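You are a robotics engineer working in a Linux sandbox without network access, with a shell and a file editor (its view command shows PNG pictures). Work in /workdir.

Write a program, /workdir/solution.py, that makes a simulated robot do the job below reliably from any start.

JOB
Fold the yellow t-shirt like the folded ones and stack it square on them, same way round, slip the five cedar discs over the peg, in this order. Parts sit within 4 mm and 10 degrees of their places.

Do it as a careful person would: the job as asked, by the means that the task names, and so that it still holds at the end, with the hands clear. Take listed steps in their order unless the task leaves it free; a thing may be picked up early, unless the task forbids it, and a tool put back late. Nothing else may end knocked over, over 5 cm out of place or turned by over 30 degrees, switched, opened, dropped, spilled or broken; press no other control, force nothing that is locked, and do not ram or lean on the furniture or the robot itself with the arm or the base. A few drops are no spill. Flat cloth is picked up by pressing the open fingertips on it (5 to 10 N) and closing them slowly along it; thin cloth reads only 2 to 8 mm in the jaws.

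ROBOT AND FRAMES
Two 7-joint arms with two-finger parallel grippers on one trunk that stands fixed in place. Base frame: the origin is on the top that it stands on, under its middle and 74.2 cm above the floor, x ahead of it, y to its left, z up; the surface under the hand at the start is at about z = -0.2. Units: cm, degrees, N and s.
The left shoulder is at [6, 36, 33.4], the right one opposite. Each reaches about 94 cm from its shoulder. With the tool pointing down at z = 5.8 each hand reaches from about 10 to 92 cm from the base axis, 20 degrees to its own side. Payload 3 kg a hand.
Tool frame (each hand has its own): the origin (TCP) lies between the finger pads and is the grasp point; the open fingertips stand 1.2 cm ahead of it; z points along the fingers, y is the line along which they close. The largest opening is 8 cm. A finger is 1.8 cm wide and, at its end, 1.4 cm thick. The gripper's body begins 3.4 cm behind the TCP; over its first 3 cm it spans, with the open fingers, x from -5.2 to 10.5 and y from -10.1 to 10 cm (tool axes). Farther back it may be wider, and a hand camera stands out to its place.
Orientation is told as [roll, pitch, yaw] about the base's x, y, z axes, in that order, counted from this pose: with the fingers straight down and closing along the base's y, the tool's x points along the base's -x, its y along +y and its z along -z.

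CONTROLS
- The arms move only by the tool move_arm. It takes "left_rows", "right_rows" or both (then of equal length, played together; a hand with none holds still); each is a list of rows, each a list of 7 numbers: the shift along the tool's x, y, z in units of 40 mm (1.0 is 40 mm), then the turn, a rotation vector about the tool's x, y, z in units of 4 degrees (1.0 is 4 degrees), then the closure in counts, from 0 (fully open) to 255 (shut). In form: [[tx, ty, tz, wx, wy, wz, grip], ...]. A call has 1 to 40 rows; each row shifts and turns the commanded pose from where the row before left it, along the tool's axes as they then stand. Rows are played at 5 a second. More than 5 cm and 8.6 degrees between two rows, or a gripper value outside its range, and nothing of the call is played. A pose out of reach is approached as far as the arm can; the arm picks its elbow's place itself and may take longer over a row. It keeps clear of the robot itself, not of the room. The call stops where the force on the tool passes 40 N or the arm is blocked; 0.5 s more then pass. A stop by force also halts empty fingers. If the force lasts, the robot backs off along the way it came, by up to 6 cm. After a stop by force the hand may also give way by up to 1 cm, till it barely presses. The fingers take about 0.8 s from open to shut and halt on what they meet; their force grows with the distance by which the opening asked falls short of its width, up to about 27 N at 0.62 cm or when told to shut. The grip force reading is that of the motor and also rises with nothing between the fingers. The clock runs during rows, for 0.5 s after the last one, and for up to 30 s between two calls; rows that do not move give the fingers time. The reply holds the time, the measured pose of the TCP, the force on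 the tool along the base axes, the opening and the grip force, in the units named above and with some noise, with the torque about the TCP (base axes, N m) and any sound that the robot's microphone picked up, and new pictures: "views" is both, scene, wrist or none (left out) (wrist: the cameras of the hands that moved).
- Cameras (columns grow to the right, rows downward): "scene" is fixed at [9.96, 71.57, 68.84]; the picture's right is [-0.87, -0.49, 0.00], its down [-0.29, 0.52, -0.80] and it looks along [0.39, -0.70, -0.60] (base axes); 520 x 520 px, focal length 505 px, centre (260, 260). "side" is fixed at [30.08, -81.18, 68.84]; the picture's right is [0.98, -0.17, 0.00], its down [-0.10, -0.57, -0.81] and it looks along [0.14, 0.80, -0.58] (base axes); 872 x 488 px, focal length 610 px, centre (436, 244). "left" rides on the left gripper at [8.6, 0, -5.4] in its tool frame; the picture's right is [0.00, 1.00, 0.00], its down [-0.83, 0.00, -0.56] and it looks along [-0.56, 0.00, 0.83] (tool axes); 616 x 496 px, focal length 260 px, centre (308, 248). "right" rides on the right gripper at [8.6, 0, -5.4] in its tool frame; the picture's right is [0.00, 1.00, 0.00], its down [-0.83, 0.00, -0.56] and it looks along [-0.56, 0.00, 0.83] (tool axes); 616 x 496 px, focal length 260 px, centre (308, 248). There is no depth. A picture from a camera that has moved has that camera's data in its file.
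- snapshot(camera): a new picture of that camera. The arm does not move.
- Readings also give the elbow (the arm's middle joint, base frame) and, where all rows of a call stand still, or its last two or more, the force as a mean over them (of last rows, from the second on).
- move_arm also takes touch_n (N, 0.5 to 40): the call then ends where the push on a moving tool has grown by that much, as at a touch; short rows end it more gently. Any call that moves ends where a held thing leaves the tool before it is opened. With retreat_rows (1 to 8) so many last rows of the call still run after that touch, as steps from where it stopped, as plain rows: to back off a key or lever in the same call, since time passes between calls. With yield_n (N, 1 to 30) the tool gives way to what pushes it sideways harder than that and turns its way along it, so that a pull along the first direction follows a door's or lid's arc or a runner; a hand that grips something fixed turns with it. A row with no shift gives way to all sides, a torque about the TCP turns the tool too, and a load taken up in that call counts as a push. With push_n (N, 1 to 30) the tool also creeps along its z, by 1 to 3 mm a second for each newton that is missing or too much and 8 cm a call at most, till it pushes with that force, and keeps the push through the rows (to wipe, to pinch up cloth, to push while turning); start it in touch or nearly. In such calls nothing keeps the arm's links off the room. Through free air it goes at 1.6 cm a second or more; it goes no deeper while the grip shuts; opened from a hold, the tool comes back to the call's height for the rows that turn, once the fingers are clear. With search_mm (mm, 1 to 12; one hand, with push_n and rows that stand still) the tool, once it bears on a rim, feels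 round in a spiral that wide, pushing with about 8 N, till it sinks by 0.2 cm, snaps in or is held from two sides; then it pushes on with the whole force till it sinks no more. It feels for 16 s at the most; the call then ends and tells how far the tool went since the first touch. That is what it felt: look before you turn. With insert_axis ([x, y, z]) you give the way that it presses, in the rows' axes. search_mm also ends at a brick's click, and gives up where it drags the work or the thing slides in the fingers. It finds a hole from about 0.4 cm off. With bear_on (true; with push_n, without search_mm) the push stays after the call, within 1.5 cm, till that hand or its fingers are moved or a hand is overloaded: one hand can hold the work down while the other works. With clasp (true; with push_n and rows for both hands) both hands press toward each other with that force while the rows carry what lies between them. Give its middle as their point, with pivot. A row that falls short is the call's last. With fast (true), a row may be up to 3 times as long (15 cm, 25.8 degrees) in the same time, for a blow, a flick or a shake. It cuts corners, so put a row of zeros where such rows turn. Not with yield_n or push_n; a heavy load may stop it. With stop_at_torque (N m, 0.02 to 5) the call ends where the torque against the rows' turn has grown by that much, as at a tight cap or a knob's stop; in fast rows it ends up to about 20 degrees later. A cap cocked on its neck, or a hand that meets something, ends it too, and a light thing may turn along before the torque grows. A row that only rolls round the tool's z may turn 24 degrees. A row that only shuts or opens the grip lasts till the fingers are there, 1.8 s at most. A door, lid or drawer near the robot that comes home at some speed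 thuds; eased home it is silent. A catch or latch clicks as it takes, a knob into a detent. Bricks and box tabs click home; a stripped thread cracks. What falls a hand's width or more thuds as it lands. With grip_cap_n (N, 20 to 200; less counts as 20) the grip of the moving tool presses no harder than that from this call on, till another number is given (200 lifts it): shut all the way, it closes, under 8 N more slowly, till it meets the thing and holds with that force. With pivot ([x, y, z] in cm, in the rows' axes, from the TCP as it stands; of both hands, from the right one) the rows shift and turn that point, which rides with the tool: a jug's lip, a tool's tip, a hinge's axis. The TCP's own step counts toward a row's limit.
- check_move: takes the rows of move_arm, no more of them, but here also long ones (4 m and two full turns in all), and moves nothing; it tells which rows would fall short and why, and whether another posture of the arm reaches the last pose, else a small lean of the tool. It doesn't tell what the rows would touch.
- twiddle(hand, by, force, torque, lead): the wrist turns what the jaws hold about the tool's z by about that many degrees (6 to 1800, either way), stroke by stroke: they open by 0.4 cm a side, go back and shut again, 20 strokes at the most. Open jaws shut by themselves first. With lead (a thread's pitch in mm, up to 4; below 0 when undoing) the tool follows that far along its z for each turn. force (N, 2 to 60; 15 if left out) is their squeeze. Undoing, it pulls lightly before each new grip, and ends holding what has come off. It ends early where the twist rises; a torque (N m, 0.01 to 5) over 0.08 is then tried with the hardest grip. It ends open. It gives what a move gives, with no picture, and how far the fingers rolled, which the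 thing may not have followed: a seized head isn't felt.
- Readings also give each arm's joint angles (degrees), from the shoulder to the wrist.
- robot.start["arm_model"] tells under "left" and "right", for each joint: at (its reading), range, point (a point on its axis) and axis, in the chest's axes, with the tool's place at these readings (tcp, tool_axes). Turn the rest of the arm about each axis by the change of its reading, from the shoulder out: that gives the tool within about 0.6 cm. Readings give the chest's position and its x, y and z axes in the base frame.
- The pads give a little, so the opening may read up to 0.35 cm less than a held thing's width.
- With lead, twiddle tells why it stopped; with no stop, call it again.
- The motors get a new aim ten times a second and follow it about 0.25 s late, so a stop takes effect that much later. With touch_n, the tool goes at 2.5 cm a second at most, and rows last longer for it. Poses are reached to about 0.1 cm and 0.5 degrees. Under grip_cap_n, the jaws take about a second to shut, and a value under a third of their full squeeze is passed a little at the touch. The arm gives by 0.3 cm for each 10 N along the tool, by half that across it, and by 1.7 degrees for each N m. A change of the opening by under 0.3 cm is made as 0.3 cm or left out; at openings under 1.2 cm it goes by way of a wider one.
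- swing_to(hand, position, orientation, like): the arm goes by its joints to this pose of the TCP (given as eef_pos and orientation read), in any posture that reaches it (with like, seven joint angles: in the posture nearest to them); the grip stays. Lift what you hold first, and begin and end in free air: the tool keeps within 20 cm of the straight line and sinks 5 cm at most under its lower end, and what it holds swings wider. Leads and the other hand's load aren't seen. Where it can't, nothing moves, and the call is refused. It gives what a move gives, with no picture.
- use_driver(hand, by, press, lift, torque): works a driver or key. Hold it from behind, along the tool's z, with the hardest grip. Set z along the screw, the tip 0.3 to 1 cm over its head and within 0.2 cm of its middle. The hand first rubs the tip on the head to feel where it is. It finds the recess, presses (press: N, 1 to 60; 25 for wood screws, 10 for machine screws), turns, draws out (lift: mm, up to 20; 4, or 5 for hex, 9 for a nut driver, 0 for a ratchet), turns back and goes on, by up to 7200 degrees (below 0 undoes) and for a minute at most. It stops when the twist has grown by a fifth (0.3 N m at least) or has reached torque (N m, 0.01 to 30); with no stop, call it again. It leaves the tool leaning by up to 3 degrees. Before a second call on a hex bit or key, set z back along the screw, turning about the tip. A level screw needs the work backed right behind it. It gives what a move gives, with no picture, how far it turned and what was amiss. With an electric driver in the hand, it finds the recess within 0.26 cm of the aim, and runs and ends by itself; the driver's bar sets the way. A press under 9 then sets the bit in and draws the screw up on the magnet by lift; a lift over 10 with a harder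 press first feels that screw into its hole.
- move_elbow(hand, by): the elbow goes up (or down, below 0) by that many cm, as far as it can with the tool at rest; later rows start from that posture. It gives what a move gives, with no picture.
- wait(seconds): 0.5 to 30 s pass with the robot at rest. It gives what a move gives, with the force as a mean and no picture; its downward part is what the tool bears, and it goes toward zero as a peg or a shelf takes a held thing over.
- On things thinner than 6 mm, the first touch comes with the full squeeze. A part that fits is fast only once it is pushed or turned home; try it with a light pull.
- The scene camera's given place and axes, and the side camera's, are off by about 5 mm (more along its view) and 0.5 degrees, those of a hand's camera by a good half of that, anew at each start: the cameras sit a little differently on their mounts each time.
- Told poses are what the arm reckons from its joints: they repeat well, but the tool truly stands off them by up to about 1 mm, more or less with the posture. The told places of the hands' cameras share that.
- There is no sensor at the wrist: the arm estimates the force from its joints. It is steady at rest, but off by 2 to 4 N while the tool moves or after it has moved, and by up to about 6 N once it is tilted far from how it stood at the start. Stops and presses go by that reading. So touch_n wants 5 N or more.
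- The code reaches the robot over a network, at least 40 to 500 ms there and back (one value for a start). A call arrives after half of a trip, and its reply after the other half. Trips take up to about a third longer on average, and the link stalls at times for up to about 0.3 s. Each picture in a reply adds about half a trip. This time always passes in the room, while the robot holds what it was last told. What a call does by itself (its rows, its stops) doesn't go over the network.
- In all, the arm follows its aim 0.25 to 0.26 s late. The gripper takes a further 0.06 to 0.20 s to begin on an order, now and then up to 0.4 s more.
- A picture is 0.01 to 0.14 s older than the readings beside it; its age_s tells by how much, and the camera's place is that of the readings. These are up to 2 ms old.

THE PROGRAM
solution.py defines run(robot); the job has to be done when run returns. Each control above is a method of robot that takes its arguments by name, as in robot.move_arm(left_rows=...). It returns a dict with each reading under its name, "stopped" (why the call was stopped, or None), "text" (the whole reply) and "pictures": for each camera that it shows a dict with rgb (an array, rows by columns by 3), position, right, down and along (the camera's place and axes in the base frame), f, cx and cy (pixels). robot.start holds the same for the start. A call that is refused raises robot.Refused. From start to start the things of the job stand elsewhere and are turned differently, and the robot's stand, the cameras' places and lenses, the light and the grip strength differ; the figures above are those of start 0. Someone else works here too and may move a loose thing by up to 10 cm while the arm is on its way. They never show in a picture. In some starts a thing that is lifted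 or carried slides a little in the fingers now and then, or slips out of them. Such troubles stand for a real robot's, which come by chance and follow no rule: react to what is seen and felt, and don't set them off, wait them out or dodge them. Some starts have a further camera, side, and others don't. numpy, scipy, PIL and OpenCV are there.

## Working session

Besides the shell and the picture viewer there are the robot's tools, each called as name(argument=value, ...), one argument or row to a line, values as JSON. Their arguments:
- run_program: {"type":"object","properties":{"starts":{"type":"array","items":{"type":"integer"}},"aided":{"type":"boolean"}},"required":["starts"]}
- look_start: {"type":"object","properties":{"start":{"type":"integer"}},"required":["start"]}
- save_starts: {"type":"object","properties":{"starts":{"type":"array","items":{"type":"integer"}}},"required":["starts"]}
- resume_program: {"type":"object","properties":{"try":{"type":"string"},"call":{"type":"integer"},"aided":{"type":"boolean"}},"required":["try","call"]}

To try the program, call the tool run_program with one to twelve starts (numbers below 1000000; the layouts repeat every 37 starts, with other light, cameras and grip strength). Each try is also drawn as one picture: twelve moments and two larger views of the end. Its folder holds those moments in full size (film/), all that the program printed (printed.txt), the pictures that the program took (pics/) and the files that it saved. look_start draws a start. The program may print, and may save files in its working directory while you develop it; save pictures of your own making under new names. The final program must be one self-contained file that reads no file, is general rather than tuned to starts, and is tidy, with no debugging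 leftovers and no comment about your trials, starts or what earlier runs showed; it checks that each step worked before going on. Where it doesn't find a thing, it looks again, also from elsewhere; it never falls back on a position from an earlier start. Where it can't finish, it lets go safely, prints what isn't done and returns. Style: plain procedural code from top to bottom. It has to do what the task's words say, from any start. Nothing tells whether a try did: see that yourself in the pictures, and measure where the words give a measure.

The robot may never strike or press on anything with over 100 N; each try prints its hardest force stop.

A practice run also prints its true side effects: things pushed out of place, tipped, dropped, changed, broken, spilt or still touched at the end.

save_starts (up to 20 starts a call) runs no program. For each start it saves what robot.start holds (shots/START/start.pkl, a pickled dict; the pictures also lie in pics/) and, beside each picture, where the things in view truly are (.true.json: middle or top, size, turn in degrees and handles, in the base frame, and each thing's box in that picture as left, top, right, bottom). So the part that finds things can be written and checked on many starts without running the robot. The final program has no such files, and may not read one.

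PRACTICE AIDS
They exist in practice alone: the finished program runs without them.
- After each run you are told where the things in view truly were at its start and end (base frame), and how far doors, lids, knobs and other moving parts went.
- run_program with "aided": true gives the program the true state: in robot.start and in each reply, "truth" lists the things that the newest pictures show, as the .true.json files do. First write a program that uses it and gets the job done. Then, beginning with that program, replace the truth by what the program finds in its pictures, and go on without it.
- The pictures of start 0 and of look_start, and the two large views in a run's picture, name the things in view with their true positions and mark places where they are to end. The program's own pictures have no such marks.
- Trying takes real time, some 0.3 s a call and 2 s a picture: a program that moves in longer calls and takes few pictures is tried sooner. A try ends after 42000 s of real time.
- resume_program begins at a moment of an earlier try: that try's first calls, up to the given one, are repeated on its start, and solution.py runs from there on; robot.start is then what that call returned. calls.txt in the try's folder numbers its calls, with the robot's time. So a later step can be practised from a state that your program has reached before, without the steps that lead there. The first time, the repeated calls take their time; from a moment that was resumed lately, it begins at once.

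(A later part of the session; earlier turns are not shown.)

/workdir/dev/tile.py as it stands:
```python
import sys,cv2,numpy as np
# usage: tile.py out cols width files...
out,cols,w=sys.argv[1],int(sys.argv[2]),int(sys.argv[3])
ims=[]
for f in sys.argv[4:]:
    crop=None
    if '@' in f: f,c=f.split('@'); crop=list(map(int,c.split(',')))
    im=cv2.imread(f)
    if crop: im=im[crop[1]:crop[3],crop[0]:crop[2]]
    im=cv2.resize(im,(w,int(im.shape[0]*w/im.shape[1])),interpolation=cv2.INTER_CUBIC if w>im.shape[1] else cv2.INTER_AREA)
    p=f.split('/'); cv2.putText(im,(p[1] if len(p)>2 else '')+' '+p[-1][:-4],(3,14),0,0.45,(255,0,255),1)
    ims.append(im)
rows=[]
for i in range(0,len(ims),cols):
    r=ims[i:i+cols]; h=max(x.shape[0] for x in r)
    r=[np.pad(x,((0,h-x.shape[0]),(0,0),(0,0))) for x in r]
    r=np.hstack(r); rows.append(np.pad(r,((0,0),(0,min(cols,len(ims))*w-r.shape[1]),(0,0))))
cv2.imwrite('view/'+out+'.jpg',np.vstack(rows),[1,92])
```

run_program(
  starts=[505,509,524,525,526,532,534,535,542,544,546,579],
)

```text
start 505: the program ran to its end; ended at 809 s after 326 calls; force stops 1, the hardest at 66 N; side effects: none; picture: runs/053_start505/film.png
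truly, at the start (base frame, cm): yellow t-shirt middle [39.7, -71.0, 2.7], its own corners (two of the hem, then the upper outer ends) [[36.4, -71.6, 0.4], [38.8, -72.7, -0.3], [44.1, -80.4, -0.3], [38.7, -60.7, -0.2]], the middle of its top edge [44.3, -70.0, -0.2], 22% lying open; cedar disc middle [20.4, -20.0, 1.2], turned 75.0 degrees; cedar disc middle [22.1, -13.6, 1.2], turned 75.0 degrees; cedar disc middle [20.2, -5.6, 0.9], turned 142.0 degrees; cedar disc middle [25.5, -0.8, 1.2], turned 75.0 degrees; cedar disc middle [27.6, 9.2, 1.0], turned 88.0 degrees; folded green t-shirt middle [51.8, -9.5, 3.5], turned 76.0 degrees; folded blue t-shirt middle [52.1, -8.7, 1.4], turned 74.0 degrees; washing board middle [47.9, -7.9, 4.4], turned 75.0 degrees; orange towel middle [65.4, 15.2, 2.1], its own corners [[67.8, 22.9, 0.1], [55.4, 15.9, 1.1], [72.8, 8.0, -0.1], [63.7, 21.9, 5.0]], 24% lying open
truly, at the end (base frame, cm): yellow t-shirt middle [54.4, -10.4, 6.1], its own corners (two of the hem, then the upper outer ends) [[44.5, -11.5, 5.0], [50.5, -5.1, 6.4], [50.7, -11.6, 6.6], [51.3, -5.7, 5.4]], the middle of its top edge [43.1, -7.5, 4.7], 26% lying open; cedar disc middle [33.9, -4.1, 7.6], turned 169.0 degrees; cedar disc middle [34.0, -4.2, 1.2], turned 163.0 degrees; cedar disc middle [33.9, -4.1, 2.8], turned -131.0 degrees; cedar disc middle [33.9, -4.2, 4.4], turned 162.0 degrees; cedar disc middle [34.0, -4.2, 6.0], turned 167.0 degrees; folded green t-shirt middle [51.8, -9.4, 3.5], turned 76.0 degrees; washing board middle [47.9, -7.9, 4.4], turned 75.0 degrees; folded blue t-shirt middle [52.1, -8.7, 1.4], turned 74.0 degrees; cedar board middle [23.8, -7.2, 0.0], turned 75.0 degrees; orange towel middle [65.4, 15.2, 2.1], its own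 corners [[67.8, 22.9, 0.1], [55.4, 15.9, 1.1], [72.8, 8.0, -0.1], [63.7, 21.9, 5.0]], 24% lying open

start 509: the program ran to its end; ended at 788 s after 316 calls; force stops 0; side effects: none; picture: runs/053_start509/film.png
truly, at the start (base frame, cm): yellow t-shirt middle [38.6, -65.0, 2.8], its own corners (two of the hem, then the upper outer ends) [[35.2, -65.6, 0.6], [37.7, -66.7, -0.1], [42.9, -74.5, -0.1], [37.5, -54.7, -0.1]], the middle of its top edge [43.2, -64.0, -0.1], 21% lying open; cedar disc middle [13.7, -15.6, 1.4], turned 79.0 degrees; cedar disc middle [15.0, -9.1, 1.4], turned 79.0 degrees; cedar disc middle [16.9, -1.5, 1.4], turned 9.0 degrees; cedar disc middle [20.2, 3.8, 1.4], turned -19.0 degrees; cedar disc middle [18.7, 10.3, 1.4], turned 79.0 degrees; folded green t-shirt middle [44.2, -2.9, 3.7], turned 80.0 degrees; folded blue t-shirt middle [44.5, -2.1, 1.6], turned 78.0 degrees; washing board middle [40.3, -1.7, 4.6], turned 79.0 degrees; orange towel middle [56.1, 22.6, 2.3], its own corners [[57.9, 30.5, 0.3], [46.1, 22.7, 1.2], [64.0, 16.0, 0.1], [53.9, 29.2, 5.1]], 24% lying open
truly, at the end (base frame, cm): yellow t-shirt middle [45.7, -3.7, 6.2], its own corners (two of the hem, then the upper outer ends) [[37.0, -3.3, 4.9], [40.3, 2.1, 5.3], [40.0, -6.8, 6.3], [41.4, 0.2, 5.2]], the middle of its top edge [34.5, -1.7, 4.9], 27% lying open; cedar disc middle [26.3, 1.2, 4.6], turned 172.0 degrees; cedar disc middle [26.3, 1.1, 1.4], turned 174.0 degrees; cedar disc middle [26.3, 1.2, 3.0], turned 100.0 degrees; cedar disc middle [26.3, 1.2, 7.8], turned -151.0 degrees; cedar disc middle [26.2, 1.2, 6.2], turned 111.0 degrees; folded green t-shirt middle [44.4, -2.8, 3.7], turned 81.0 degrees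; washing board middle [40.5, -1.5, 4.6], turned 79.0 degrees; folded blue t-shirt middle [44.6, -2.0, 1.6], turned 78.0 degrees; cedar board middle [16.2, -2.7, 0.2], turned 79.0 degrees; orange towel middle [56.1, 22.6, 2.3], its own corners [[57.9, 30.5, 0.3], [46.1, 22.7, 1.2], [64.0, 16.0, 0.1], [53.9, 29.2, 5.1]], 24% lying open

start 524: the program ran to its end; ended at 1116 s after 454 calls; force stops 0; side effects: none; picture: runs/053_start524/film.png
truly, at the start (base frame, cm): yellow t-shirt middle [52.1, -28.5, 2.9], its own corners (two of the hem, then the upper outer ends) [[48.7, -28.6, 0.7], [50.9, -30.1, 0.0], [54.9, -38.6, 0.0], [52.6, -18.2, 0.0]], the middle of its top edge [56.8, -28.3, 0.1], 22% lying open; cedar disc middle [28.8, 13.0, 1.5], turned 86.0 degrees; cedar disc middle [29.3, 19.6, 1.5], turned 86.0 degrees; cedar disc middle [29.8, 26.2, 1.5], turned 86.0 degrees; cedar disc middle [30.3, 32.7, 1.5], turned 86.0 degrees; cedar disc middle [30.7, 39.3, 1.5], turned 86.0 degrees; folded green t-shirt middle [57.8, 28.9, 3.8], turned 87.0 degrees; folded blue t-shirt middle [58.0, 29.7, 1.7], turned 85.0 degrees; washing board middle [53.8, 29.6, 4.7], turned 86.0 degrees; orange towel middle [66.6, 55.6, 2.4], its own corners [[67.5, 63.7, 0.4], [56.7, 54.5, 1.4], [75.2, 50.0, 0.2], [63.6, 61.9, 5.2]], 24% lying open; cedar board middle [29.8, 26.2, 0.3], turned 86.0 degrees
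truly, at the end (base frame, cm): yellow t-shirt middle [59.2, 28.8, 6.3], its own corners (two of the hem, then the upper outer ends) [[50.2, 27.2, 5.0], [49.3, 33.1, 5.4], [55.1, 28.3, 6.1], [55.4, 31.2, 6.9]], the middle of its top edge [48.1, 30.1, 5.4], 24% lying open; cedar disc middle [39.5, 30.8, 1.5], turned 147.0 degrees; cedar disc middle [39.5, 30.7, 3.1], turned 129.0 degrees; cedar disc middle [39.4, 30.7, 4.7], turned 131.0 degrees; cedar disc middle [39.4, 30.8, 6.3], turned 152.0 degrees; cedar disc middle [39.5, 30.8, 7.9], turned 148.0 degrees; folded green t-shirt middle [57.9, 28.9, 3.8], turned 87.0 degrees; washing board middle [53.9, 29.7, 4.7], turned 86.0 degrees; folded blue t-shirt middle [58.0, 29.7, 1.7], turned 84.0 degrees; cedar board middle [29.8, 26.3, 0.3], turned 86.0 degrees; orange towel middle [66.6, 55.6, 2.4], its own corners [[67.5, 63.7, 0.4], [56.7, 54.5, 1.4], [75.2, 50.0, 0.2], [63.6, 61.9, 5.2]], 24% lying open

start 525: the program ran to its end; ended at 1271 s after 488 calls; force stops 0; side effects: none; picture: runs/053_start525/film.png
truly, at the start (base frame, cm): yellow t-shirt middle [50.1, -53.5, 2.6], its own corners (two of the hem, then the upper outer ends) [[47.2, -55.3, 0.4], [49.9, -55.4, -0.3], [57.6, -60.7, -0.4], [45.4, -44.3, -0.3]], the middle of its top edge [54.1, -50.9, -0.3], 22% lying open; cedar disc middle [22.8, -15.9, 1.1], turned -98.0 degrees; cedar disc middle [22.8, -10.5, 1.1], turned 87.0 degrees; cedar disc middle [23.6, -5.4, 1.1], turned -101.0 degrees; cedar disc middle [23.5, 2.7, 1.1], turned 87.0 degrees; cedar disc middle [25.5, 8.4, 1.1], turned 163.0 degrees; folded green t-shirt middle [51.0, -0.4, 3.5], turned 88.0 degrees; folded blue t-shirt middle [51.1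, 0.4, 1.3], turned 86.0 degrees; washing board middle [46.9, 0.3, 4.3], turned 87.0 degrees
truly, at the end (base frame, cm): yellow t-shirt middle [53.2, -0.2, 6.0], its own corners (two of the hem, then the upper outer ends) [[45.5, -2.9, 5.2], [45.3, 2.5, 6.1], [49.7, -4.0, 5.4], [47.7, 2.7, 6.5]], the middle of its top edge [42.4, -0.4, 4.7], 25% lying open; cedar disc middle [32.5, 1.5, 7.5], turned -64.0 degrees; cedar disc middle [32.5, 1.3, 1.1], turned 168.0 degrees; cedar disc middle [32.4, 1.4, 2.7], turned -21.0 degrees; cedar disc middle [32.6, 1.3, 4.3], turned 176.0 degrees; cedar disc middle [32.6, 1.4, 5.9], turned -116.0 degrees; folded green t-shirt middle [51.0, -0.3, 3.5], turned 88.0 degrees; washing board middle [47.0, 0.5, 4.3], turned 86.0 degrees; folded blue t-shirt middle [51.2, 0.6, 1.3], turned 85.0 degrees; cedar board middle [23.1, -3.9, -0.1], turned 87.0 degrees; orange towel middle [59.2, 26.5, 2.0], its own corners [[60.0, 34.5, 0.0], [49.4, 25.2, 1.0], [68.0, 21.0, -0.2], [56.2, 32.7, 4.9]], 24% lying open

start 526: the program ran to its end; ended at 798 s after 337 calls; force stops 0; side effects: none; picture: runs/053_start526/film.png
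truly, at the start (base frame, cm): yellow t-shirt middle [48.5, -39.3, 2.1], its own corners (two of the hem, then the upper outer ends) [[46.1, -41.6, -0.1], [48.7, -41.2, -0.8], [57.4, -44.7, -0.9], [42.0, -31.3, -0.8]], the middle of its top edge [51.8, -35.9, -0.8], 22% lying open; cedar disc middle [21.9, -2.9, 0.6], turned -27.0 degrees; cedar disc middle [23.1, 5.2, 0.6], turned 92.0 degrees; cedar disc middle [22.9, 11.8, 0.6], turned 92.0 degrees; cedar disc middle [22.7, 18.4, 0.6], turned 92.0 degrees; cedar disc middle [22.4, 25.0, 0.6], turned 92.0 degrees; folded green t-shirt middle [50.3, 17.7, 2.9], turned 93.0 degrees; folded blue t-shirt middle [50.3, 18.6, 0.8], turned 91.0 degrees; washing board middle [46.2, 18.1, 3.8], turned 92.0 degrees; orange towel middle [56.1, 45.3, 1.5], its own corners [[56.2, 53.4, -0.5], [46.4, 43.1, 0.5], [65.3, 40.6, -0.7], [52.5, 51.2, 4.4]], 24% lying open; cedar board middle [22.9, 11.8, -0.6], turned 92.0 degrees
truly, at the end (base frame, cm): yellow t-shirt middle [49.8, 18.0, 5.5], its own corners (two of the hem, then the upper outer ends) [[42.2, 14.9, 4.6], [40.9, 19.3, 4.4], [45.0, 15.6, 5.7], [43.2, 21.0, 5.8]], the middle of its top edge [39.0, 18.5, 4.1], 26% lying open; cedar disc middle [31.7, 17.7, 0.6], turned 40.0 degrees; cedar disc middle [31.7, 17.6, 2.2], turned 161.0 degrees; cedar disc middle [31.7, 17.6, 3.8], turned 127.0 degrees; cedar disc middle [31.7, 17.7, 5.4], turned 157.0 degrees; cedar disc middle [31.8, 17.6, 7.0], turned 152.0 degrees; folded green t-shirt middle [50.3, 17.7, 2.9], turned 93.0 degrees; washing board middle [46.2, 18.1, 3.8], turned 92.0 degrees; folded blue t-shirt middle [50.3, 18.6, 0.8], turned 91.0 degrees; cedar board middle [22.9, 11.8, -0.6], turned 92.0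 degrees; orange towel middle [56.1, 45.3, 1.5], its own corners [[56.2, 53.4, -0.5], [46.4, 43.1, 0.5], [65.3, 40.6, -0.7], [52.5, 51.2, 4.4]], 24% lying open

start 532: the program ran to its end; ended at 1805 s after 607 calls; force stops 1, the hardest at 50 N; side effects: none; picture: runs/053_start532/film.png
truly, at the start (base frame, cm): yellow t-shirt middle [23.5, -66.8, 2.2], its own corners (two of the hem, then the upper outer ends) [[20.1, -67.3, 0.0], [22.5, -68.5, -0.7], [27.6, -76.4, -0.7], [22.7, -56.5, -0.7]], the middle of its top edge [28.1, -66.0, -0.7], 21% lying open; cedar disc middle [6.8, -15.3, 0.8], turned -178.0 degrees; cedar disc middle [8.1, -9.3, 0.8], turned -166.0 degrees; cedar disc middle [11.4, -4.3, 0.8], turned 76.0 degrees; cedar disc middle [13.0, 2.1, 0.8], turned 76.0 degrees; cedar disc middle [12.7, 7.8, 0.8], turned 160.0 degrees; folded green t-shirt middle [39.4, -6.2, 3.1], turned 77.0 degrees; folded blue t-shirt middle [39.7, -5.4, 1.0], turned 74.0 degrees; washing board middle [35.5, -4.7, 4.0], turned 76.0 degrees; orange towel middle [52.7, 18.6, 1.7], its own corners [[55.0, 26.4, -0.3], [42.7, 19.2, 0.6], [60.2, 11.6, -0.5], [50.9, 25.3, 4.5]], 24% lying open
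truly, at the end (base frame, cm): yellow t-shirt middle [39.1, -6.1, 5.9], its own corners (two of the hem, then the upper outer ends) [[31.3, -9.3, 4.4], [34.9, -1.7, 4.5], [32.3, -7.2, 6.7], [36.4, -6.3, 5.8]], the middle of its top edge [28.5, -1.7, 4.1], 25% lying open; cedar disc middle [21.7, -0.8, 7.2], turned -62.0 degrees; cedar disc middle [21.7, -0.8, 0.8], turned -97.0 degrees; cedar disc middle [21.7, -0.9, 5.6], turned 177.0 degrees; cedar disc middle [21.7, -0.9, 4.0], turned 158.0 degrees; cedar disc middle [21.7, -1.0, 2.4], turned -178.0 degrees; folded green t-shirt middle [39.5, -6.1, 3.1], turned 77.0 degrees; washing board middle [35.7, -4.5, 4.0], turned 75.0 degrees; folded blue t-shirt middle [39.8, -5.2, 1.0], turned 74.0 degrees; cedar board middle [11.4, -4.3, -0.4], turned 76.0 degrees; orange towel middle [52.7, 18.6, 1.7], its own corners [[55.0, 26.4, -0.3], [42.7, 19.2, 0.6], [60.2, 11.6, -0.5], [50.9, 25.3, 4.5]], 24% lying open

start 534: the program ran to its end; ended at 961 s after 382 calls; force stops 0; side effects: none; picture: runs/053_start534/film.png
truly, at the start (base frame, cm): yellow t-shirt middle [43.3, -61.6, 2.7], its own corners (two of the hem, then the upper outer ends) [[39.9, -61.8, 0.5], [42.2, -63.2, -0.2], [46.4, -71.6, -0.2], [43.6, -51.3, -0.1]], the middle of its top edge [48.0, -61.3, -0.1], 22% lying open; cedar disc middle [21.0, -21.0, 1.0], turned 48.0 degrees; cedar disc middle [17.6, -14.0, 1.3], turned -175.0 degrees; cedar disc middle [21.8, -6.2, 1.3], turned 105.0 degrees; cedar disc middle [19.9, 2.5, 1.3], turned 87.0 degrees; cedar disc middle [17.5, 9.0, 1.3], turned 170.0 degrees; folded green t-shirt middle [47.4, -0.5, 3.6], turned 88.0 degrees; folded blue t-shirt middle [47.5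, 0.3, 1.5], turned 86.0 degrees; washing board middle [43.3, 0.2, 4.5], turned 87.0 degrees
truly, at the end (base frame, cm): yellow t-shirt middle [48.0, -0.8, 6.1], its own corners (two of the hem, then the upper outer ends) [[37.8, -3.0, 4.9], [38.4, 2.9, 5.1], [43.7, -3.7, 7.2], [44.2, 3.4, 6.9]], the middle of its top edge [37.1, -1.1, 4.8], 26% lying open; cedar disc middle [28.9, 0.9, 6.1], turned 131.0 degrees; cedar disc middle [28.9, 1.0, 7.7], turned -135.0 degrees; cedar disc middle [28.9, 1.0, 1.3], turned -171.0 degrees; cedar disc middle [28.9, 1.0, 2.9], turned 173.0 degrees; cedar disc middle [29.0, 1.0, 4.5], turned -106.0 degrees; folded green t-shirt middle [47.4, -0.5, 3.6], turned 88.0 degrees; washing board middle [43.4, 0.2, 4.5], turned 87.0 degrees; folded blue t-shirt middle [47.5, 0.4, 1.5], turned 86.0 degrees; cedar board middle [19.6, -4.1, 0.1], turned 87.0 degrees; orange towel middle [55.5, 26.5, 2.2], its own corners [[56.3, 34.5, 0.2], [45.6, 25.1, 1.2], [64.3, 21.0, 0.0], [52.4, 32.7, 5.0]], 24% lying open

start 535: the program ran to its end; ended at 1112 s after 378 calls; force stops 1, the hardest at 40 N; side effects: none; picture: runs/053_start535/film.png
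truly, at the start (base frame, cm): yellow t-shirt middle [30.1, -58.5, 2.1], its own corners (two of the hem, then the upper outer ends) [[26.7, -58.5, -0.1], [28.9, -60.0, -0.8], [32.8, -68.5, -0.9], [30.9, -48.2, -0.8]], the middle of its top edge [34.8, -58.3, -0.8], 22% lying open; cedar disc middle [10.2, -11.4, 0.6], turned 78.0 degrees; cedar disc middle [11.6, -5.0, 0.6], turned 78.0 degrees; cedar disc middle [13.0, 1.5, 0.6], turned 78.0 degrees; cedar disc middle [14.4, 7.9, 0.6], turned 78.0 degrees; cedar disc middle [15.8, 14.4, 0.6], turned 78.0 degrees; folded green t-shirt middle [41.0, 0.5, 2.9], turned 79.0 degrees; folded blue t-shirt middle [41.3, 1.3, 0.8], turned 76.0 degrees; washing board middle [37.1, 1.9, 3.8], turned 78.0 degrees; orange towel middle [53.5, 25.8, 1.5], its own corners [[55.5, 33.6, -0.5], [43.5, 26.1, 0.5], [61.2, 19.0, -0.7], [51.5, 32.4, 4.4]], 24% lying open
truly, at the end (base frame, cm): yellow t-shirt middle [42.0, 1.0, 5.3], its own corners (two of the hem, then the upper outer ends) [[30.4, -4.2, 4.8], [38.1, 5.9, 5.4], [34.2, 1.8, 4.2], [37.1, 3.3, 5.0]], the middle of its top edge [31.6, 4.1, 4.1], 27% lying open; cedar disc middle [23.1, 5.1, 2.2], turned 164.0 degrees; cedar disc middle [23.2, 5.1, 0.6], turned 154.0 degrees; cedar disc middle [23.1, 5.1, 3.8], turned 134.0 degrees; cedar disc middle [23.1, 5.0, 5.4], turned 163.0 degrees; cedar disc middle [23.1, 5.1, 7.0], turned 164.0 degrees; folded green t-shirt middle [41.2, 0.5, 2.9], turned 79.0 degrees; washing board middle [37.3, 1.9, 3.8], turned 77.0 degrees; folded blue t-shirt middle [41.5, 1.3, 0.8], turned 76.0 degrees; cedar board middle [13.0, 1.5, -0.6], turned 78.0 degrees; orange towel middle [53.5, 25.8, 1.5], its own corners [[55.5, 33.6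, -0.5], [43.5, 26.1, 0.5], [61.2, 19.0, -0.7], [51.5, 32.4, 4.4]], 24% lying open

start 542: the program ran to its end; ended at 826 s after 370 calls; force stops 0; side effects: none; picture: runs/053_start542/film.png
truly, at the start (base frame, cm): yellow t-shirt middle [46.2, -46.8, 2.4], its own corners (two of the hem, then the upper outer ends) [[42.8, -47.4, 0.2], [45.3, -48.5, -0.5], [50.5, -56.3, -0.5], [45.1, -36.5, -0.4]], the middle of its top edge [50.8, -45.9, -0.4], 22% lying open; cedar disc middle [26.9, 4.2, 1.0], turned 75.0 degrees; cedar disc middle [28.6, 10.6, 1.0], turned 75.0 degrees; cedar disc middle [26.6, 18.5, 0.7], turned 142.0 degrees; cedar disc middle [31.9, 23.3, 1.0], turned 75.0 degrees; cedar disc middle [34.0, 33.3, 0.8], turned 88.0 degrees; folded green t-shirt middle [58.2, 14.7, 3.3], turned 76.0 degrees; washing board middle [54.4, 16.2, 4.2], turned 75.0 degrees; folded blue t-shirt middle [58.5, 15.5, 1.2], turned 74.0 degrees; cedar board middle [30.2, 17.0, -0.2], turned 75.0 degrees; orange towel middle [71.8, 39.4, 1.9], its own corners [[74.2, 47.1, -0.1], [61.9, 40.1, 0.9], [79.2, 32.2, -0.3], [70.1, 46.1, 4.7]], 24% lying open
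truly, at the end (base frame, cm): yellow t-shirt middle [59.1, 14.2, 5.9], its own corners (two of the hem, then the upper outer ends) [[50.3, 14.4, 4.5], [53.3, 20.4, 5.1], [51.8, 13.2, 5.7], [53.1, 18.5, 5.8]], the middle of its top edge [48.6, 16.2, 4.5], 26% lying open; cedar disc middle [40.3, 20.0, 1.0], turned 139.0 degrees; cedar disc middle [40.4, 20.0, 2.6], turned 139.0 degrees; cedar disc middle [40.3, 20.1, 4.2], turned -165.0 degrees; cedar disc middle [40.4, 20.1, 5.8], turned 140.0 degrees; cedar disc middle [40.4, 20.0, 7.4], turned 148.0 degrees; folded green t-shirt middle [58.2, 14.7, 3.3], turned 76.0 degrees; washing board middle [54.4, 16.3, 4.2], turned 75.0 degrees; folded blue t-shirt middle [58.5, 15.5, 1.2], turned 74.0 degrees; cedar board middle [30.3, 17.0, -0.2], turned 75.0 degrees; orange towel middle [71.8, 39.4, 1.9], its own corners [[74.2, 47.1, -0.1], [61.9, 40.1, 0.9], [79.2, 32.2, -0.3], [70.1, 46.1, 4.7]], 24% lying open

start 544: the program ran to its end; ended at 2004 s after 625 calls; force stops 0; side effects: none; picture: runs/053_start544/film.png
truly, at the start (base frame, cm): yellow t-shirt middle [39.6, -41.2, 2.3], its own corners (two of the hem, then the upper outer ends) [[36.3, -40.8, 0.1], [38.3, -42.6, -0.6], [40.8, -51.6, -0.6], [41.9, -31.1, -0.5]], the middle of its top edge [44.3, -41.8, -0.5], 21% lying open; cedar disc middle [17.2, -3.9, 0.6], turned -125.0 degrees; cedar disc middle [16.4, 4.8, 0.9], turned 115.0 degrees; cedar disc middle [16.5, 12.6, 0.9], turned 81.0 degrees; cedar disc middle [13.8, 19.8, 0.6], turned -130.0 degrees; cedar disc middle [15.7, 27.7, 0.8], turned -63.0 degrees; orange towel middle [55.6, 39.1, 1.8], its own corners [[57.2, 47.0, -0.2], [45.6, 38.8, 0.8],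 [63.7, 32.7, -0.4], [53.2, 45.6, 4.6]], 24% lying open; folded green t-shirt middle [44.5, 13.1, 3.2], turned 82.0 degrees; folded blue t-shirt middle [44.7, 14.0, 1.1], turned 80.0 degrees; washing board middle [40.6, 14.3, 4.1], turned 81.0 degrees
truly, at the end (base frame, cm): yellow t-shirt middle [44.2, 13.5, 5.8], its own corners (two of the hem, then the upper outer ends) [[38.0, 11.2, 4.4], [36.6, 18.4, 4.7], [38.0, 11.9, 4.7], [38.1, 15.3, 5.5]], the middle of its top edge [33.1, 15.7, 4.4], 25% lying open; cedar disc middle [26.4, 16.8, 0.9], turned -44.0 degrees; cedar disc middle [26.4, 16.8, 2.5], turned -178.0 degrees; cedar disc middle [26.3, 16.8, 4.1], turned 147.0 degrees; cedar disc middle [26.3, 16.7, 5.7], turned -69.0 degrees; cedar disc middle [26.2, 16.8, 7.3], turned 11.0 degrees; folded green t-shirt middle [44.5, 13.2, 3.2], turned 82.0 degrees; washing board middle [40.6, 14.4, 4.1], turned 81.0 degrees; folded blue t-shirt middle [44.8, 14.1, 1.1], turned 79.0 degrees; cedar board middle [16.5, 12.6, -0.3], turned 81.0 degrees; orange towel middle [55.6, 39.1, 1.8], its own corners [[57.2, 47.0, -0.2], [45.6, 38.8, 0.8], [63.7, 32.7, -0.4], [53.2, 45.6, 4.6]], 24% lying open

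start 546: the program ran to its end; ended at 845 s after 363 calls; force stops 0; side effects: none; picture: runs/053_start546/film.png
truly, at the start (base frame, cm): yellow t-shirt middle [53.1, -42.4, 3.0], its own corners (two of the hem, then the upper outer ends) [[49.7, -43.0, 0.8], [52.2, -44.1, 0.1], [57.4, -51.8, 0.1], [52.0, -32.1, 0.1]], the middle of its top edge [57.7, -41.4, 0.2], 21% lying open; cedar disc middle [28.3, 7.0, 1.6], turned 79.0 degrees; cedar disc middle [29.5, 13.5, 1.6], turned 79.0 degrees; cedar disc middle [31.5, 21.2, 1.6], turned 9.0 degrees; cedar disc middle [34.7, 26.5, 1.6], turned -19.0 degrees; cedar disc middle [33.2, 33.0, 1.6], turned 79.0 degrees; folded green t-shirt middle [58.8, 19.7, 3.9], turned 80.0 degrees; washing board middle [54.9, 21.0, 4.8], turned 79.0 degrees; folded blue t-shirt middle [59.0, 20.5, 1.8], turned 78.0 degrees; cedar board middle [30.7, 20.0, 0.4], turned 79.0 degrees; orange towel middle [70.6, 45.3, 2.5], its own corners [[72.5, 53.2, 0.5], [60.6, 45.3, 1.5], [78.5, 38.7, 0.3], [68.4, 51.9, 5.3]], 24% lying open
truly, at the end (base frame, cm): yellow t-shirt middle [59.8, 19.6, 6.5], its own corners (two of the hem, then the upper outer ends) [[50.3, 16.7, 5.2], [51.2, 23.2, 5.8], [54.9, 17.7, 6.1], [56.0, 21.9, 7.7]], the middle of its top edge [48.9, 21.2, 5.1], 26% lying open; cedar disc middle [40.7, 23.7, 1.6], turned 123.0 degrees; cedar disc middle [40.7, 23.7, 3.2], turned 141.0 degrees; cedar disc middle [40.6, 23.8, 4.8], turned 72.0 degrees; cedar disc middle [40.7, 23.6, 8.0], turned 43.0 degrees; cedar disc middle [40.7, 23.8, 6.4], turned 141.0 degrees; folded green t-shirt middle [58.8, 19.7, 3.9], turned 80.0 degrees; washing board middle [54.9, 21.0, 4.8], turned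 79.0 degrees; folded blue t-shirt middle [59.1, 20.5, 1.8], turned 78.0 degrees; cedar board middle [30.7, 20.0, 0.4], turned 79.0 degrees; orange towel middle [70.6, 45.3, 2.5], its own corners [[72.5, 53.2, 0.5], [60.6, 45.3, 1.5], [78.5, 38.7, 0.3], [68.4, 51.9, 5.3]], 24% lying open

start 579: the program ran to its end; ended at 759 s after 353 calls; force stops 0; side effects: none; picture: runs/053_start579/film.png
truly, at the start (base frame, cm): yellow t-shirt middle [46.2, -46.8, 2.3], its own corners (two of the hem, then the upper outer ends) [[42.8, -47.4, 0.1], [45.3, -48.5, -0.6], [50.5, -56.3, -0.7], [45.1, -36.5, -0.6]], the middle of its top edge [50.8, -45.9, -0.6], 22% lying open; cedar disc middle [26.9, 4.2, 0.8], turned 75.0 degrees; cedar disc middle [28.6, 10.6, 0.8], turned 75.0 degrees; cedar disc middle [26.6, 18.5, 0.5], turned 142.0 degrees; cedar disc middle [31.9, 23.3, 0.8], turned 75.0 degrees; cedar disc middle [34.0, 33.3, 0.6], turned 88.0 degrees; folded green t-shirt middle [58.2, 14.7, 3.1], turned 76.0 degrees; folded blue t-shirt middle [58.5, 15.5, 1.0], turned 74.0 degrees; washing board middle [54.4, 16.2, 4.0], turned 75.0 degrees; orange towel middle [71.8, 39.4, 1.7], its own corners [[74.2, 47.1, -0.3], [61.9, 40.1, 0.7], [79.2, 32.2, -0.5], [70.1, 46.1, 4.6]], 24% lying open; cedar board middle [30.2, 17.0, -0.4], turned 75.0 degrees
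truly, at the end (base frame, cm): yellow t-shirt middle [58.9, 14.4, 5.7], its own corners (two of the hem, then the upper outer ends) [[49.4, 13.2, 4.3], [51.5, 21.4, 4.7], [54.1, 15.2, 6.2], [55.0, 19.8, 5.2]], the middle of its top edge [48.4, 17.6, 4.4], 25% lying open; cedar disc middle [40.4, 19.7, 0.8], turned 138.0 degrees; cedar disc middle [40.4, 19.8, 2.4], turned 139.0 degrees; cedar disc middle [40.4, 19.7, 4.0], turned -133.0 degrees; cedar disc middle [40.4, 19.7, 5.6], turned 138.0 degrees; cedar disc middle [40.4, 19.7, 7.2], turned 148.0 degrees; folded green t-shirt middle [58.2, 14.6, 3.1], turned 77.0 degrees; washing board middle [54.4, 16.1, 4.0], turned 75.0 degrees; folded blue t-shirt middle [58.5, 15.3, 1.0], turned 74.0 degrees; cedar board middle [30.3, 16.9, -0.4], turned 75.0 degrees; orange towel middle [71.8, 39.4, 1.7], its own corners [[74.2, 47.1, -0.3], [61.9, 40.1, 0.7], [79.2, 32.2, -0.5], [70.1, 46.1, 4.6]], 24% lying open
```

```bash
cd /workdir; for d in runs/053_*; do echo "${d: -3}: moves $(grep -c MOVE $d/log.txt) | $(grep -o 'FINAL fault [0-9.inf]*' $d/log.txt | cut -d' ' -f3 | tr '\n' ' ') | $(grep -o 'size \[.*\] fill' $d/log.txt | tail -1) | real $(tail -1 $d/log.txt | cut -c1-15) | $(cat $d/printed.txt | head -2)"; done; grep -E "blocked|leant|thud|limit at" runs/053_*/log.txt | cut -c6-190; grep -h -B1 "close_on_disc" runs/053_start52[56]/log.txt | cut -c1-60 | paste - - - | head -14; grep -E "(fetch_disc|grip_centred|slip_over_peg) False" runs/053_*/log.txt | cut -c6-90; python3 dev/tile.py fin 6 300 $(for d in runs/053_*; do echo "$(ls $d/final*.png | tail -1)@0,0,300,340"; done)
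```

```text
505: moves 6 | 1.8  | size [23.5, 18.2] fill | real [809.1 2922]    | 
509: moves 5 | 1.6  | size [23.0, 19.4] fill | real [788.0 2852]    | 
524: moves 11 | 2.2 1.5  | size [22.0, 17.4] fill | real [1116.0 3341]   | 
525: moves 12 | 2.3 1.9  | size [22.7, 18.5] fill | real [1270.4 3978]   | 
526: moves 6 | 1.8  | size [22.7, 18.8] fill | real [797.4 2000]    | 
532: moves 20 | 3.3 1.6  | size [23.4, 18.0] fill | real [1804.5 5927]   | 
534: moves 8 | 1.5  | size [22.4, 19.3] fill | real [961.1 3265]    | 
535: moves 7 | 1.6  | size [22.9, 20.2] fill | real [1110.8 3519]   | 
542: moves 6 | 1.8  | size [22.7, 19.6] fill | real [826.1 2230]    | 
544: moves 23 | 2.2 1.4  | size [22.8, 18.0] fill | real [2003.7 6489]   | 
546: moves 8 | 1.5  | size [23.1, 19.8] fill | real [844.6 2598]    | 
579: moves 5 | 1.7  | size [21.9, 18.7] fill | real [758.9 1937]    | 
053_start505/log.txt:[757.7 2864]    remark: ['stopped in row 12 (right hand): the force on the tool passed its limit at 66 N (the readings are from after the stop)'] [8.0, 5.16] []
053_start532/log.txt:[351.3 1893]    remark: ['stopped in row 1 (right hand): the force on the tool passed its limit at 50 N (the readings are from after the stop)'] [0.26, 0.31] [[67, 
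053_start535/log.txt:[530.9 2445]    swung l [-23, -18, 15, 25, 28, 8, -53] stopped (right hand): the force on the tool passed its limit at 40 N (the readings are from after the stop); 
053_start535/log.txt:[535.7 2446]    remark: ['the left wrist leant on something, up to 19 N'] [7.98, 8.01] []
053_start579/log.txt:[541.7 1698]    remark: ['heard: thud', 'stopped in row 9 (right hand): the held thing left the tool'] [8.0, 0.0] [[-97, -39, -3, 151, -2, 68, 2], [72, 22, -19, 122
[892.4 3605]    lower 0.90 6.6 [22.8, -10.5, 1.7, 41.9, -0.0	[894.7 3608]    close_on_disc True 3.49 0.9	--
[971.7 3687]    lower 0.90 6.6 [23.7, -5.3, 1.7, 0.2, 0.3, -	[973.5 3689]    close_on_disc True 3.5 0.9	--
[1050.9 3758]    lower 0.89 6.6 [23.4, 2.5, 1.7, 17.9, -0.0,	[1052.8 3759]    close_on_disc True 3.52 0.9	--
[1133.4 3839]    lower 0.90 6.6 [25.5, 8.2, 1.7, 0.1, 0.1, 0	[1135.2 3841]    close_on_disc True 3.49 0.9	--
[1205.7 3914]    lower 1.14 6.6 [22.6, -15.9, 1.9, 234.5, 11	[1207.4 3916]    close_on_disc True 3.57 1.1	--
[431.1 1641]    lower 0.91 6.6 [21.8, -2.9, 1.2, -0.0, 0.1, 	[433.4 1645]    close_on_disc True 3.59 0.9	--
[504.1 1715]    lower 0.89 6.6 [23.2, 5.2, 1.2, 149.6, -0.3,	[505.8 1717]    close_on_disc True 3.59 0.9	--
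[576.7 1780]    lower 0.93 6.6 [22.9, 11.9, 1.2, 246.2, 0.0,	[579.1 1782]    close_on_disc True 3.59 0.9	--
[649.2 1848]    lower 0.94 6.6 [22.5, 18.3, 1.2, 35.9, 0.3, 	[651.2 1850]    close_on_disc True 3.59 0.9	--
[726.4 1929]    lower 0.91 6.6 [22.5, 25.1, 1.2, 186.0, 0.2,	[728.1 1930]    close_on_disc True 3.59 0.9	
053_start524/log.txt:[810.4 3053]    fetch_disc False [8.0, 5.64]
053_start532/log.txt:[1428.8 5497]    grip_centred False [7.96, 6.47]
053_start535/log.txt:[667.9 2903]    grip_centred False [8.01, 6.47]
053_start542/log.txt:[671.8 2085]    grip_centred False [8.0, 6.46]
053_start579/log.txt:[544.1 1700]    slip_over_peg False [8.0, 5.6]
```

View /workdir/view/fin.jpg

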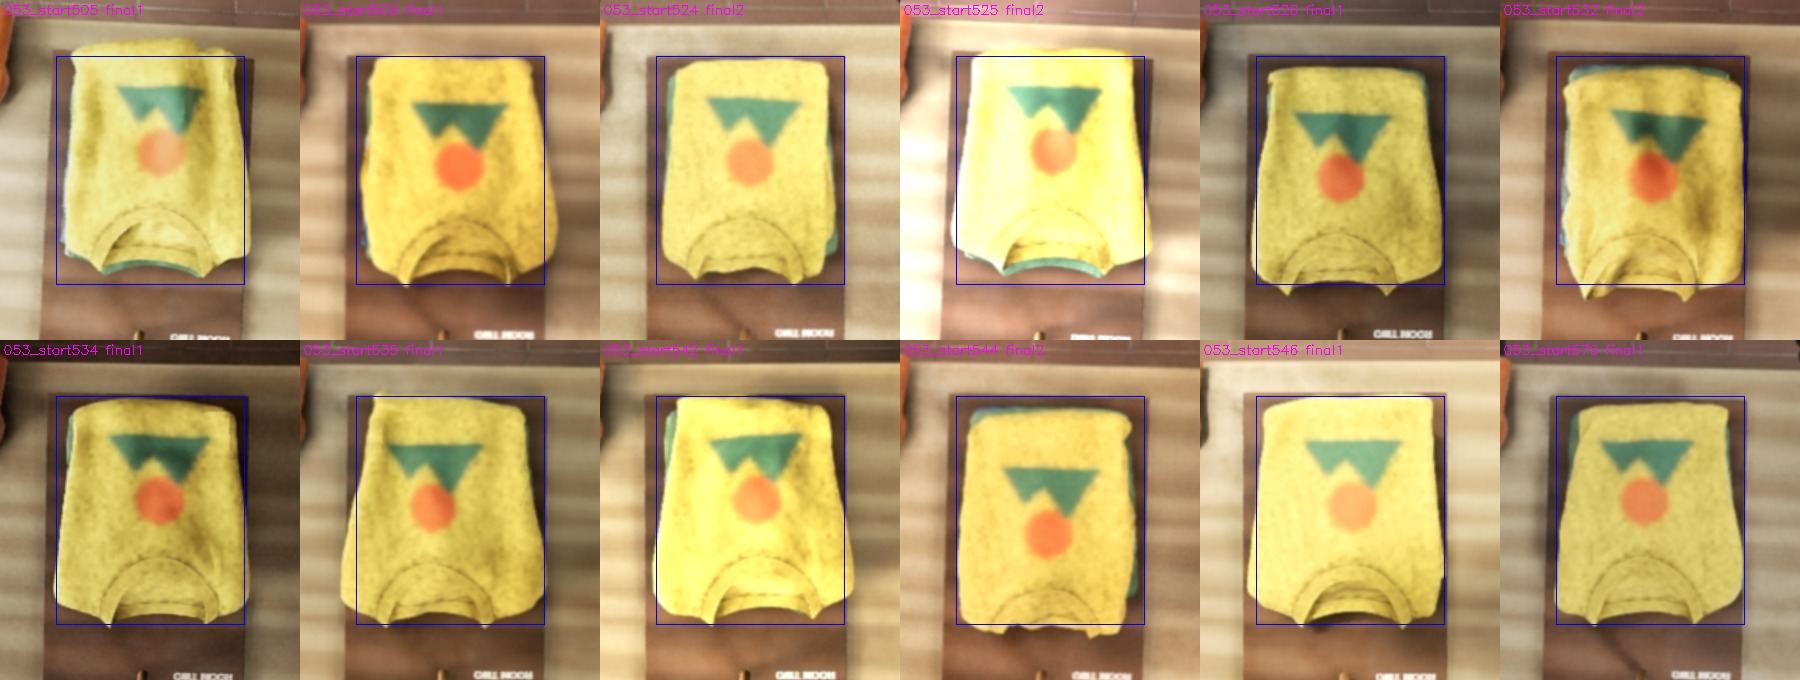

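```bash
cd /workdir && grep -B9 -A6 "swung l .*limit at 40" runs/053_start535/log.txt | cut -c1-330; grep -E " (5[0-4][0-9])\.[0-9] s" runs/053_start535/calls.txt | tr '\n' ';'; echo; grep -B4 -A4 "limit at 66" runs/053_start505/log.txt | cut -c1-250; echo;  grep -B4 -A3 "limit at 50" runs/053_start532/log.txt | cut -c1-330; python3 dev/lg.py 053 544 | cut -c1-140
```

```text
[475.1 2265]  MOVE fold cost 5 (94>94) run -14  [1, -14, 12, -9, -4, -1, 1, -1, -16, 19, 15, 17, -1, -4, -1, 1]
[499.3 2353]    closed [0.66, 0.38]
[500.8 2366]    pinch True [('left', 0.66, 3.7, 1.5, 7.0), ('right', 0.38, 32.3, 1.6, 5.9)]
[508.1 2427]    fold_second_side 186.7656744232623
[523.5 2438] look o09 area 694 whole None
[523.5 2438]    discs [[10.7, -11.4], [13.5, 1.5], [12.1, -5.0], [14.9, 7.9]] err []
[523.5 2438]    STRIP True [17.1, 45.4] widths [16.5, 16.0, 16.0, 16.0, 15.7] dot [0.4, 10.5]
[523.5 2439]  MOVE fold cost 7 (184>78) run 20 arms0.9@4 [6, 20, 28, 20, 2, 0, 1, 1, -10, 20, 16, 13, 1, 0, 0, 0]
[523.5 2439]    REFUSED [33.3, -32.6, 16.1] [0.0, -20.0, 4.1] it found no way there; nothing moved
[530.9 2445]    swung l [-23, -18, 15, 25, 28, 8, -53] stopped (right hand): the force on the tool passed its limit at 40 N (the readings are from after the stop); the commanded pose is now the measured one ['the left wrist leant on something, up to 37 N', 'stopped (right hand): the force on the tool passed its limit at 40 N (th
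[535.7 2446]    remark: ['the left wrist leant on something, up to 19 N'] [7.98, 8.01] []
[554.0 2576]    closed [0.7, 0.73]
[555.5 2594]    pinch True [('left', 0.7, 13.2, 1.7, 7.0), ('right', 0.73, 13.6, 1.8, 7.1)]
[575.9 2816]    stack_on_pile True
[586.0 2824] look o10 area 391 whole None
[586.0 2824] FINAL widths [16.0, 16.9, 19.2, 19.9, 20.2]
119 500.8 s move_arm;120 505.0 s move_arm;121 506.3 s move_arm;122 508.1 s move_arm;123 509.7 s move_arm;124 512.0 s swing_to;125 514.9 s swing_to;126 516.7 s move_arm;127 517.1 s snapshot;128 520.5 s swing_to;129 523.5 s swing_to;130 524.0 s snapshot;131 530.9 s swing_to;132 534.2 s swing_to;133 535.7 s move_arm;134 538.5 s swing_to;135 539.6 s move_arm;136 541.5 s move_arm;137 543.8 s move_arm;
[744.9 2855]    find_peg [33.61, -4.06, 9.21]
[744.9 2855]    discs [[20.2, -19.6], [33.6, -4.1]] err []
[744.9 2855] plan_grasp ('right', [20.5, -19.7, 1.2, 48.0, 16.1, 17.8], 1.7)  
[748.0 2858]    discs [[20.3, -20.1]] err []
[757.7 2864]    remark: ['stopped in row 12 (right hand): the force on the tool passed its limit at 66 N (the readings are from after the stop)'] [8.0, 5.16] []
[757.7 2864]    touch True z 2.27 [20.29, -20.02] [-1.1, -1.5, 2.5] 5.16
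[758.5 2865]    lower 1.17 5.2 [20.3, -20.0, 2.0, 47.9, 16.2, 17.8]  
[760.6 2867]    close_on_disc True 3.57 1.2
[769.1 2877]    touch True z 1.54 [40.06, -31.9] [-2.1, -1.2, 1.2] 3.57

[308.9 1795]    fit 0.31 face 1
[308.9 1831]  MOVE edge+1R cost 50 (90>72) run -37 Rbent0.9@2 [0, 11, 30, 20, 40, -1, -28, 9, 6, -22, 15, 20, 0, 0, -57, 10]
[350.7 1886]    closed [0.26, 0.31]
[350.7 1886]    pinch True [('left', 0.26, 24.7, 1.5, 6.9), ('right', 0.31, 19.9, 1.7, 1.6)]
[351.3 1893]    remark: ['stopped in row 1 (right hand): the force on the tool passed its limit at 50 N (the readings are from after the stop)'] [0.26, 0.31] [[67, 43, 8, 111, 8, 18, -53], [-61, 18, 3, 158, -79, 23, -13]]
[351.3 1893]    GO FAILED {'left': ([55.0, -38.4, 40.7, -126.6, -20.1, 36.3], [22.5, -25.2, 0.8, -117.2, 4.9, 10.3], -0.4, [15.8, 10.2, 50.8]), 'right': ([44.2, -72.3, 40.7, 25.9, -13.2, -6.7], [22.8, -61.6, 1.0, 33.9, 18.4, 11.8], 20.4, [15.0, -51.0, 61.0])}
[354.1 1910]    give_up_hold None
[362.8 1917] look o07 area 1130 whole None
== 544 
o03 e1.29/0 sleeves+1L c4 (80>105) r-33 
o04 e0.80/1 sleeves+1L c4 (90>107) r-33 
o05 e0.28/0 diagonal-1R c7 (69>85) r-33 Rbent1.1@2 
o06 e0.22/1 edge-1R c15 (130>86) r36 Rtip0.9@14 
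o07 e0.37/1 crease-1R c12 (87>90) r33 Rtip0.9@14 
o08 fold c0 (91>91) r-14 
o09 STRIP True [16.9, 44.7] widths [16.4, 16.4, 16.6, 16.4, 16.4] dot [-0.6, 11.4] fold c5 (180>83) r20 arms1.0@4 
o10 FINAL fault 2.2 at [-1.2, -0.2] 2.0 size [23.0, 19.1] fill 0.87 None None 
o11 CUT 
o13 e0.88/-1 sleeves+1L c5 (77>117) r-33 
o14 e0.51/0 edge+1R c16 (85>113) r-41 
o15 e0.38/0 edge+1R c25 (106>116) r-36 Lpole1.3@16 
o16 e0.53/1 crease-1R c11 (116>91) r33 Rtip0.9@14 MISS[(l,5.78,1.5),(r,5.81,1.5)] 
o17 e0.54/1 crease-1R c10 (116>89) r33 Rtip0.9@14 MISS[(l,5.83,1.5),(r,5.83,1.5)] 
o18 e0.58/1 edge-1R c15 (109>86) r36 Rtip0.9@14 
o19 CUT 
o20 e0.49/1 edge+1R c25 (101>113) r-41 Rlim1.2@16 
o21 e0.32/1 crease-1R c12 (102>94) r34 Rtip0.9@14 MISS[(l,5.78,1.5),(r,5.81,1.6)] 
o22 e0.26/0 sleeves+1L c5 (151>106) r-33 
o23 e0.63/0 diagonal+1R c16 (116>96) r-32 Lpole1.2@0 Lhand1.2@2 Rbent0.7@2 Ltip1.2@2 
o24 e0.86/0 sleeves+1L c10 (105>85) r31 Rbent0.8@2 
o25 e0.36/0 edge-1R c16 (100>85) r36 Rtip0.9@14 
o26 e0.27/1 crease+1R c66 (87>100) r-33 Rlim1.2@16 Rbent0.7@2 
o27 fold c8 (100>100) r14 MISS[(l,5.8,1.5),(r,5.8,1.5)] fold_second_side None 
o28 fold c6 (102>102) r14 
o29 STRIP True [17.5, 45.2] widths [17.0, 16.9, 16.9, 16.8, 16.9] dot [-0.8, 11.1] fold c13 (192>82) r20 arms0.6@4 
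o30 FINAL fault 1.4 at [-1.2, 0.5] 2.5 size [22.8, 18.0] fill 0.90 None None close_on_disc True 3.74 0.9 close_on_disc True 3.49 0.9 close_o
```

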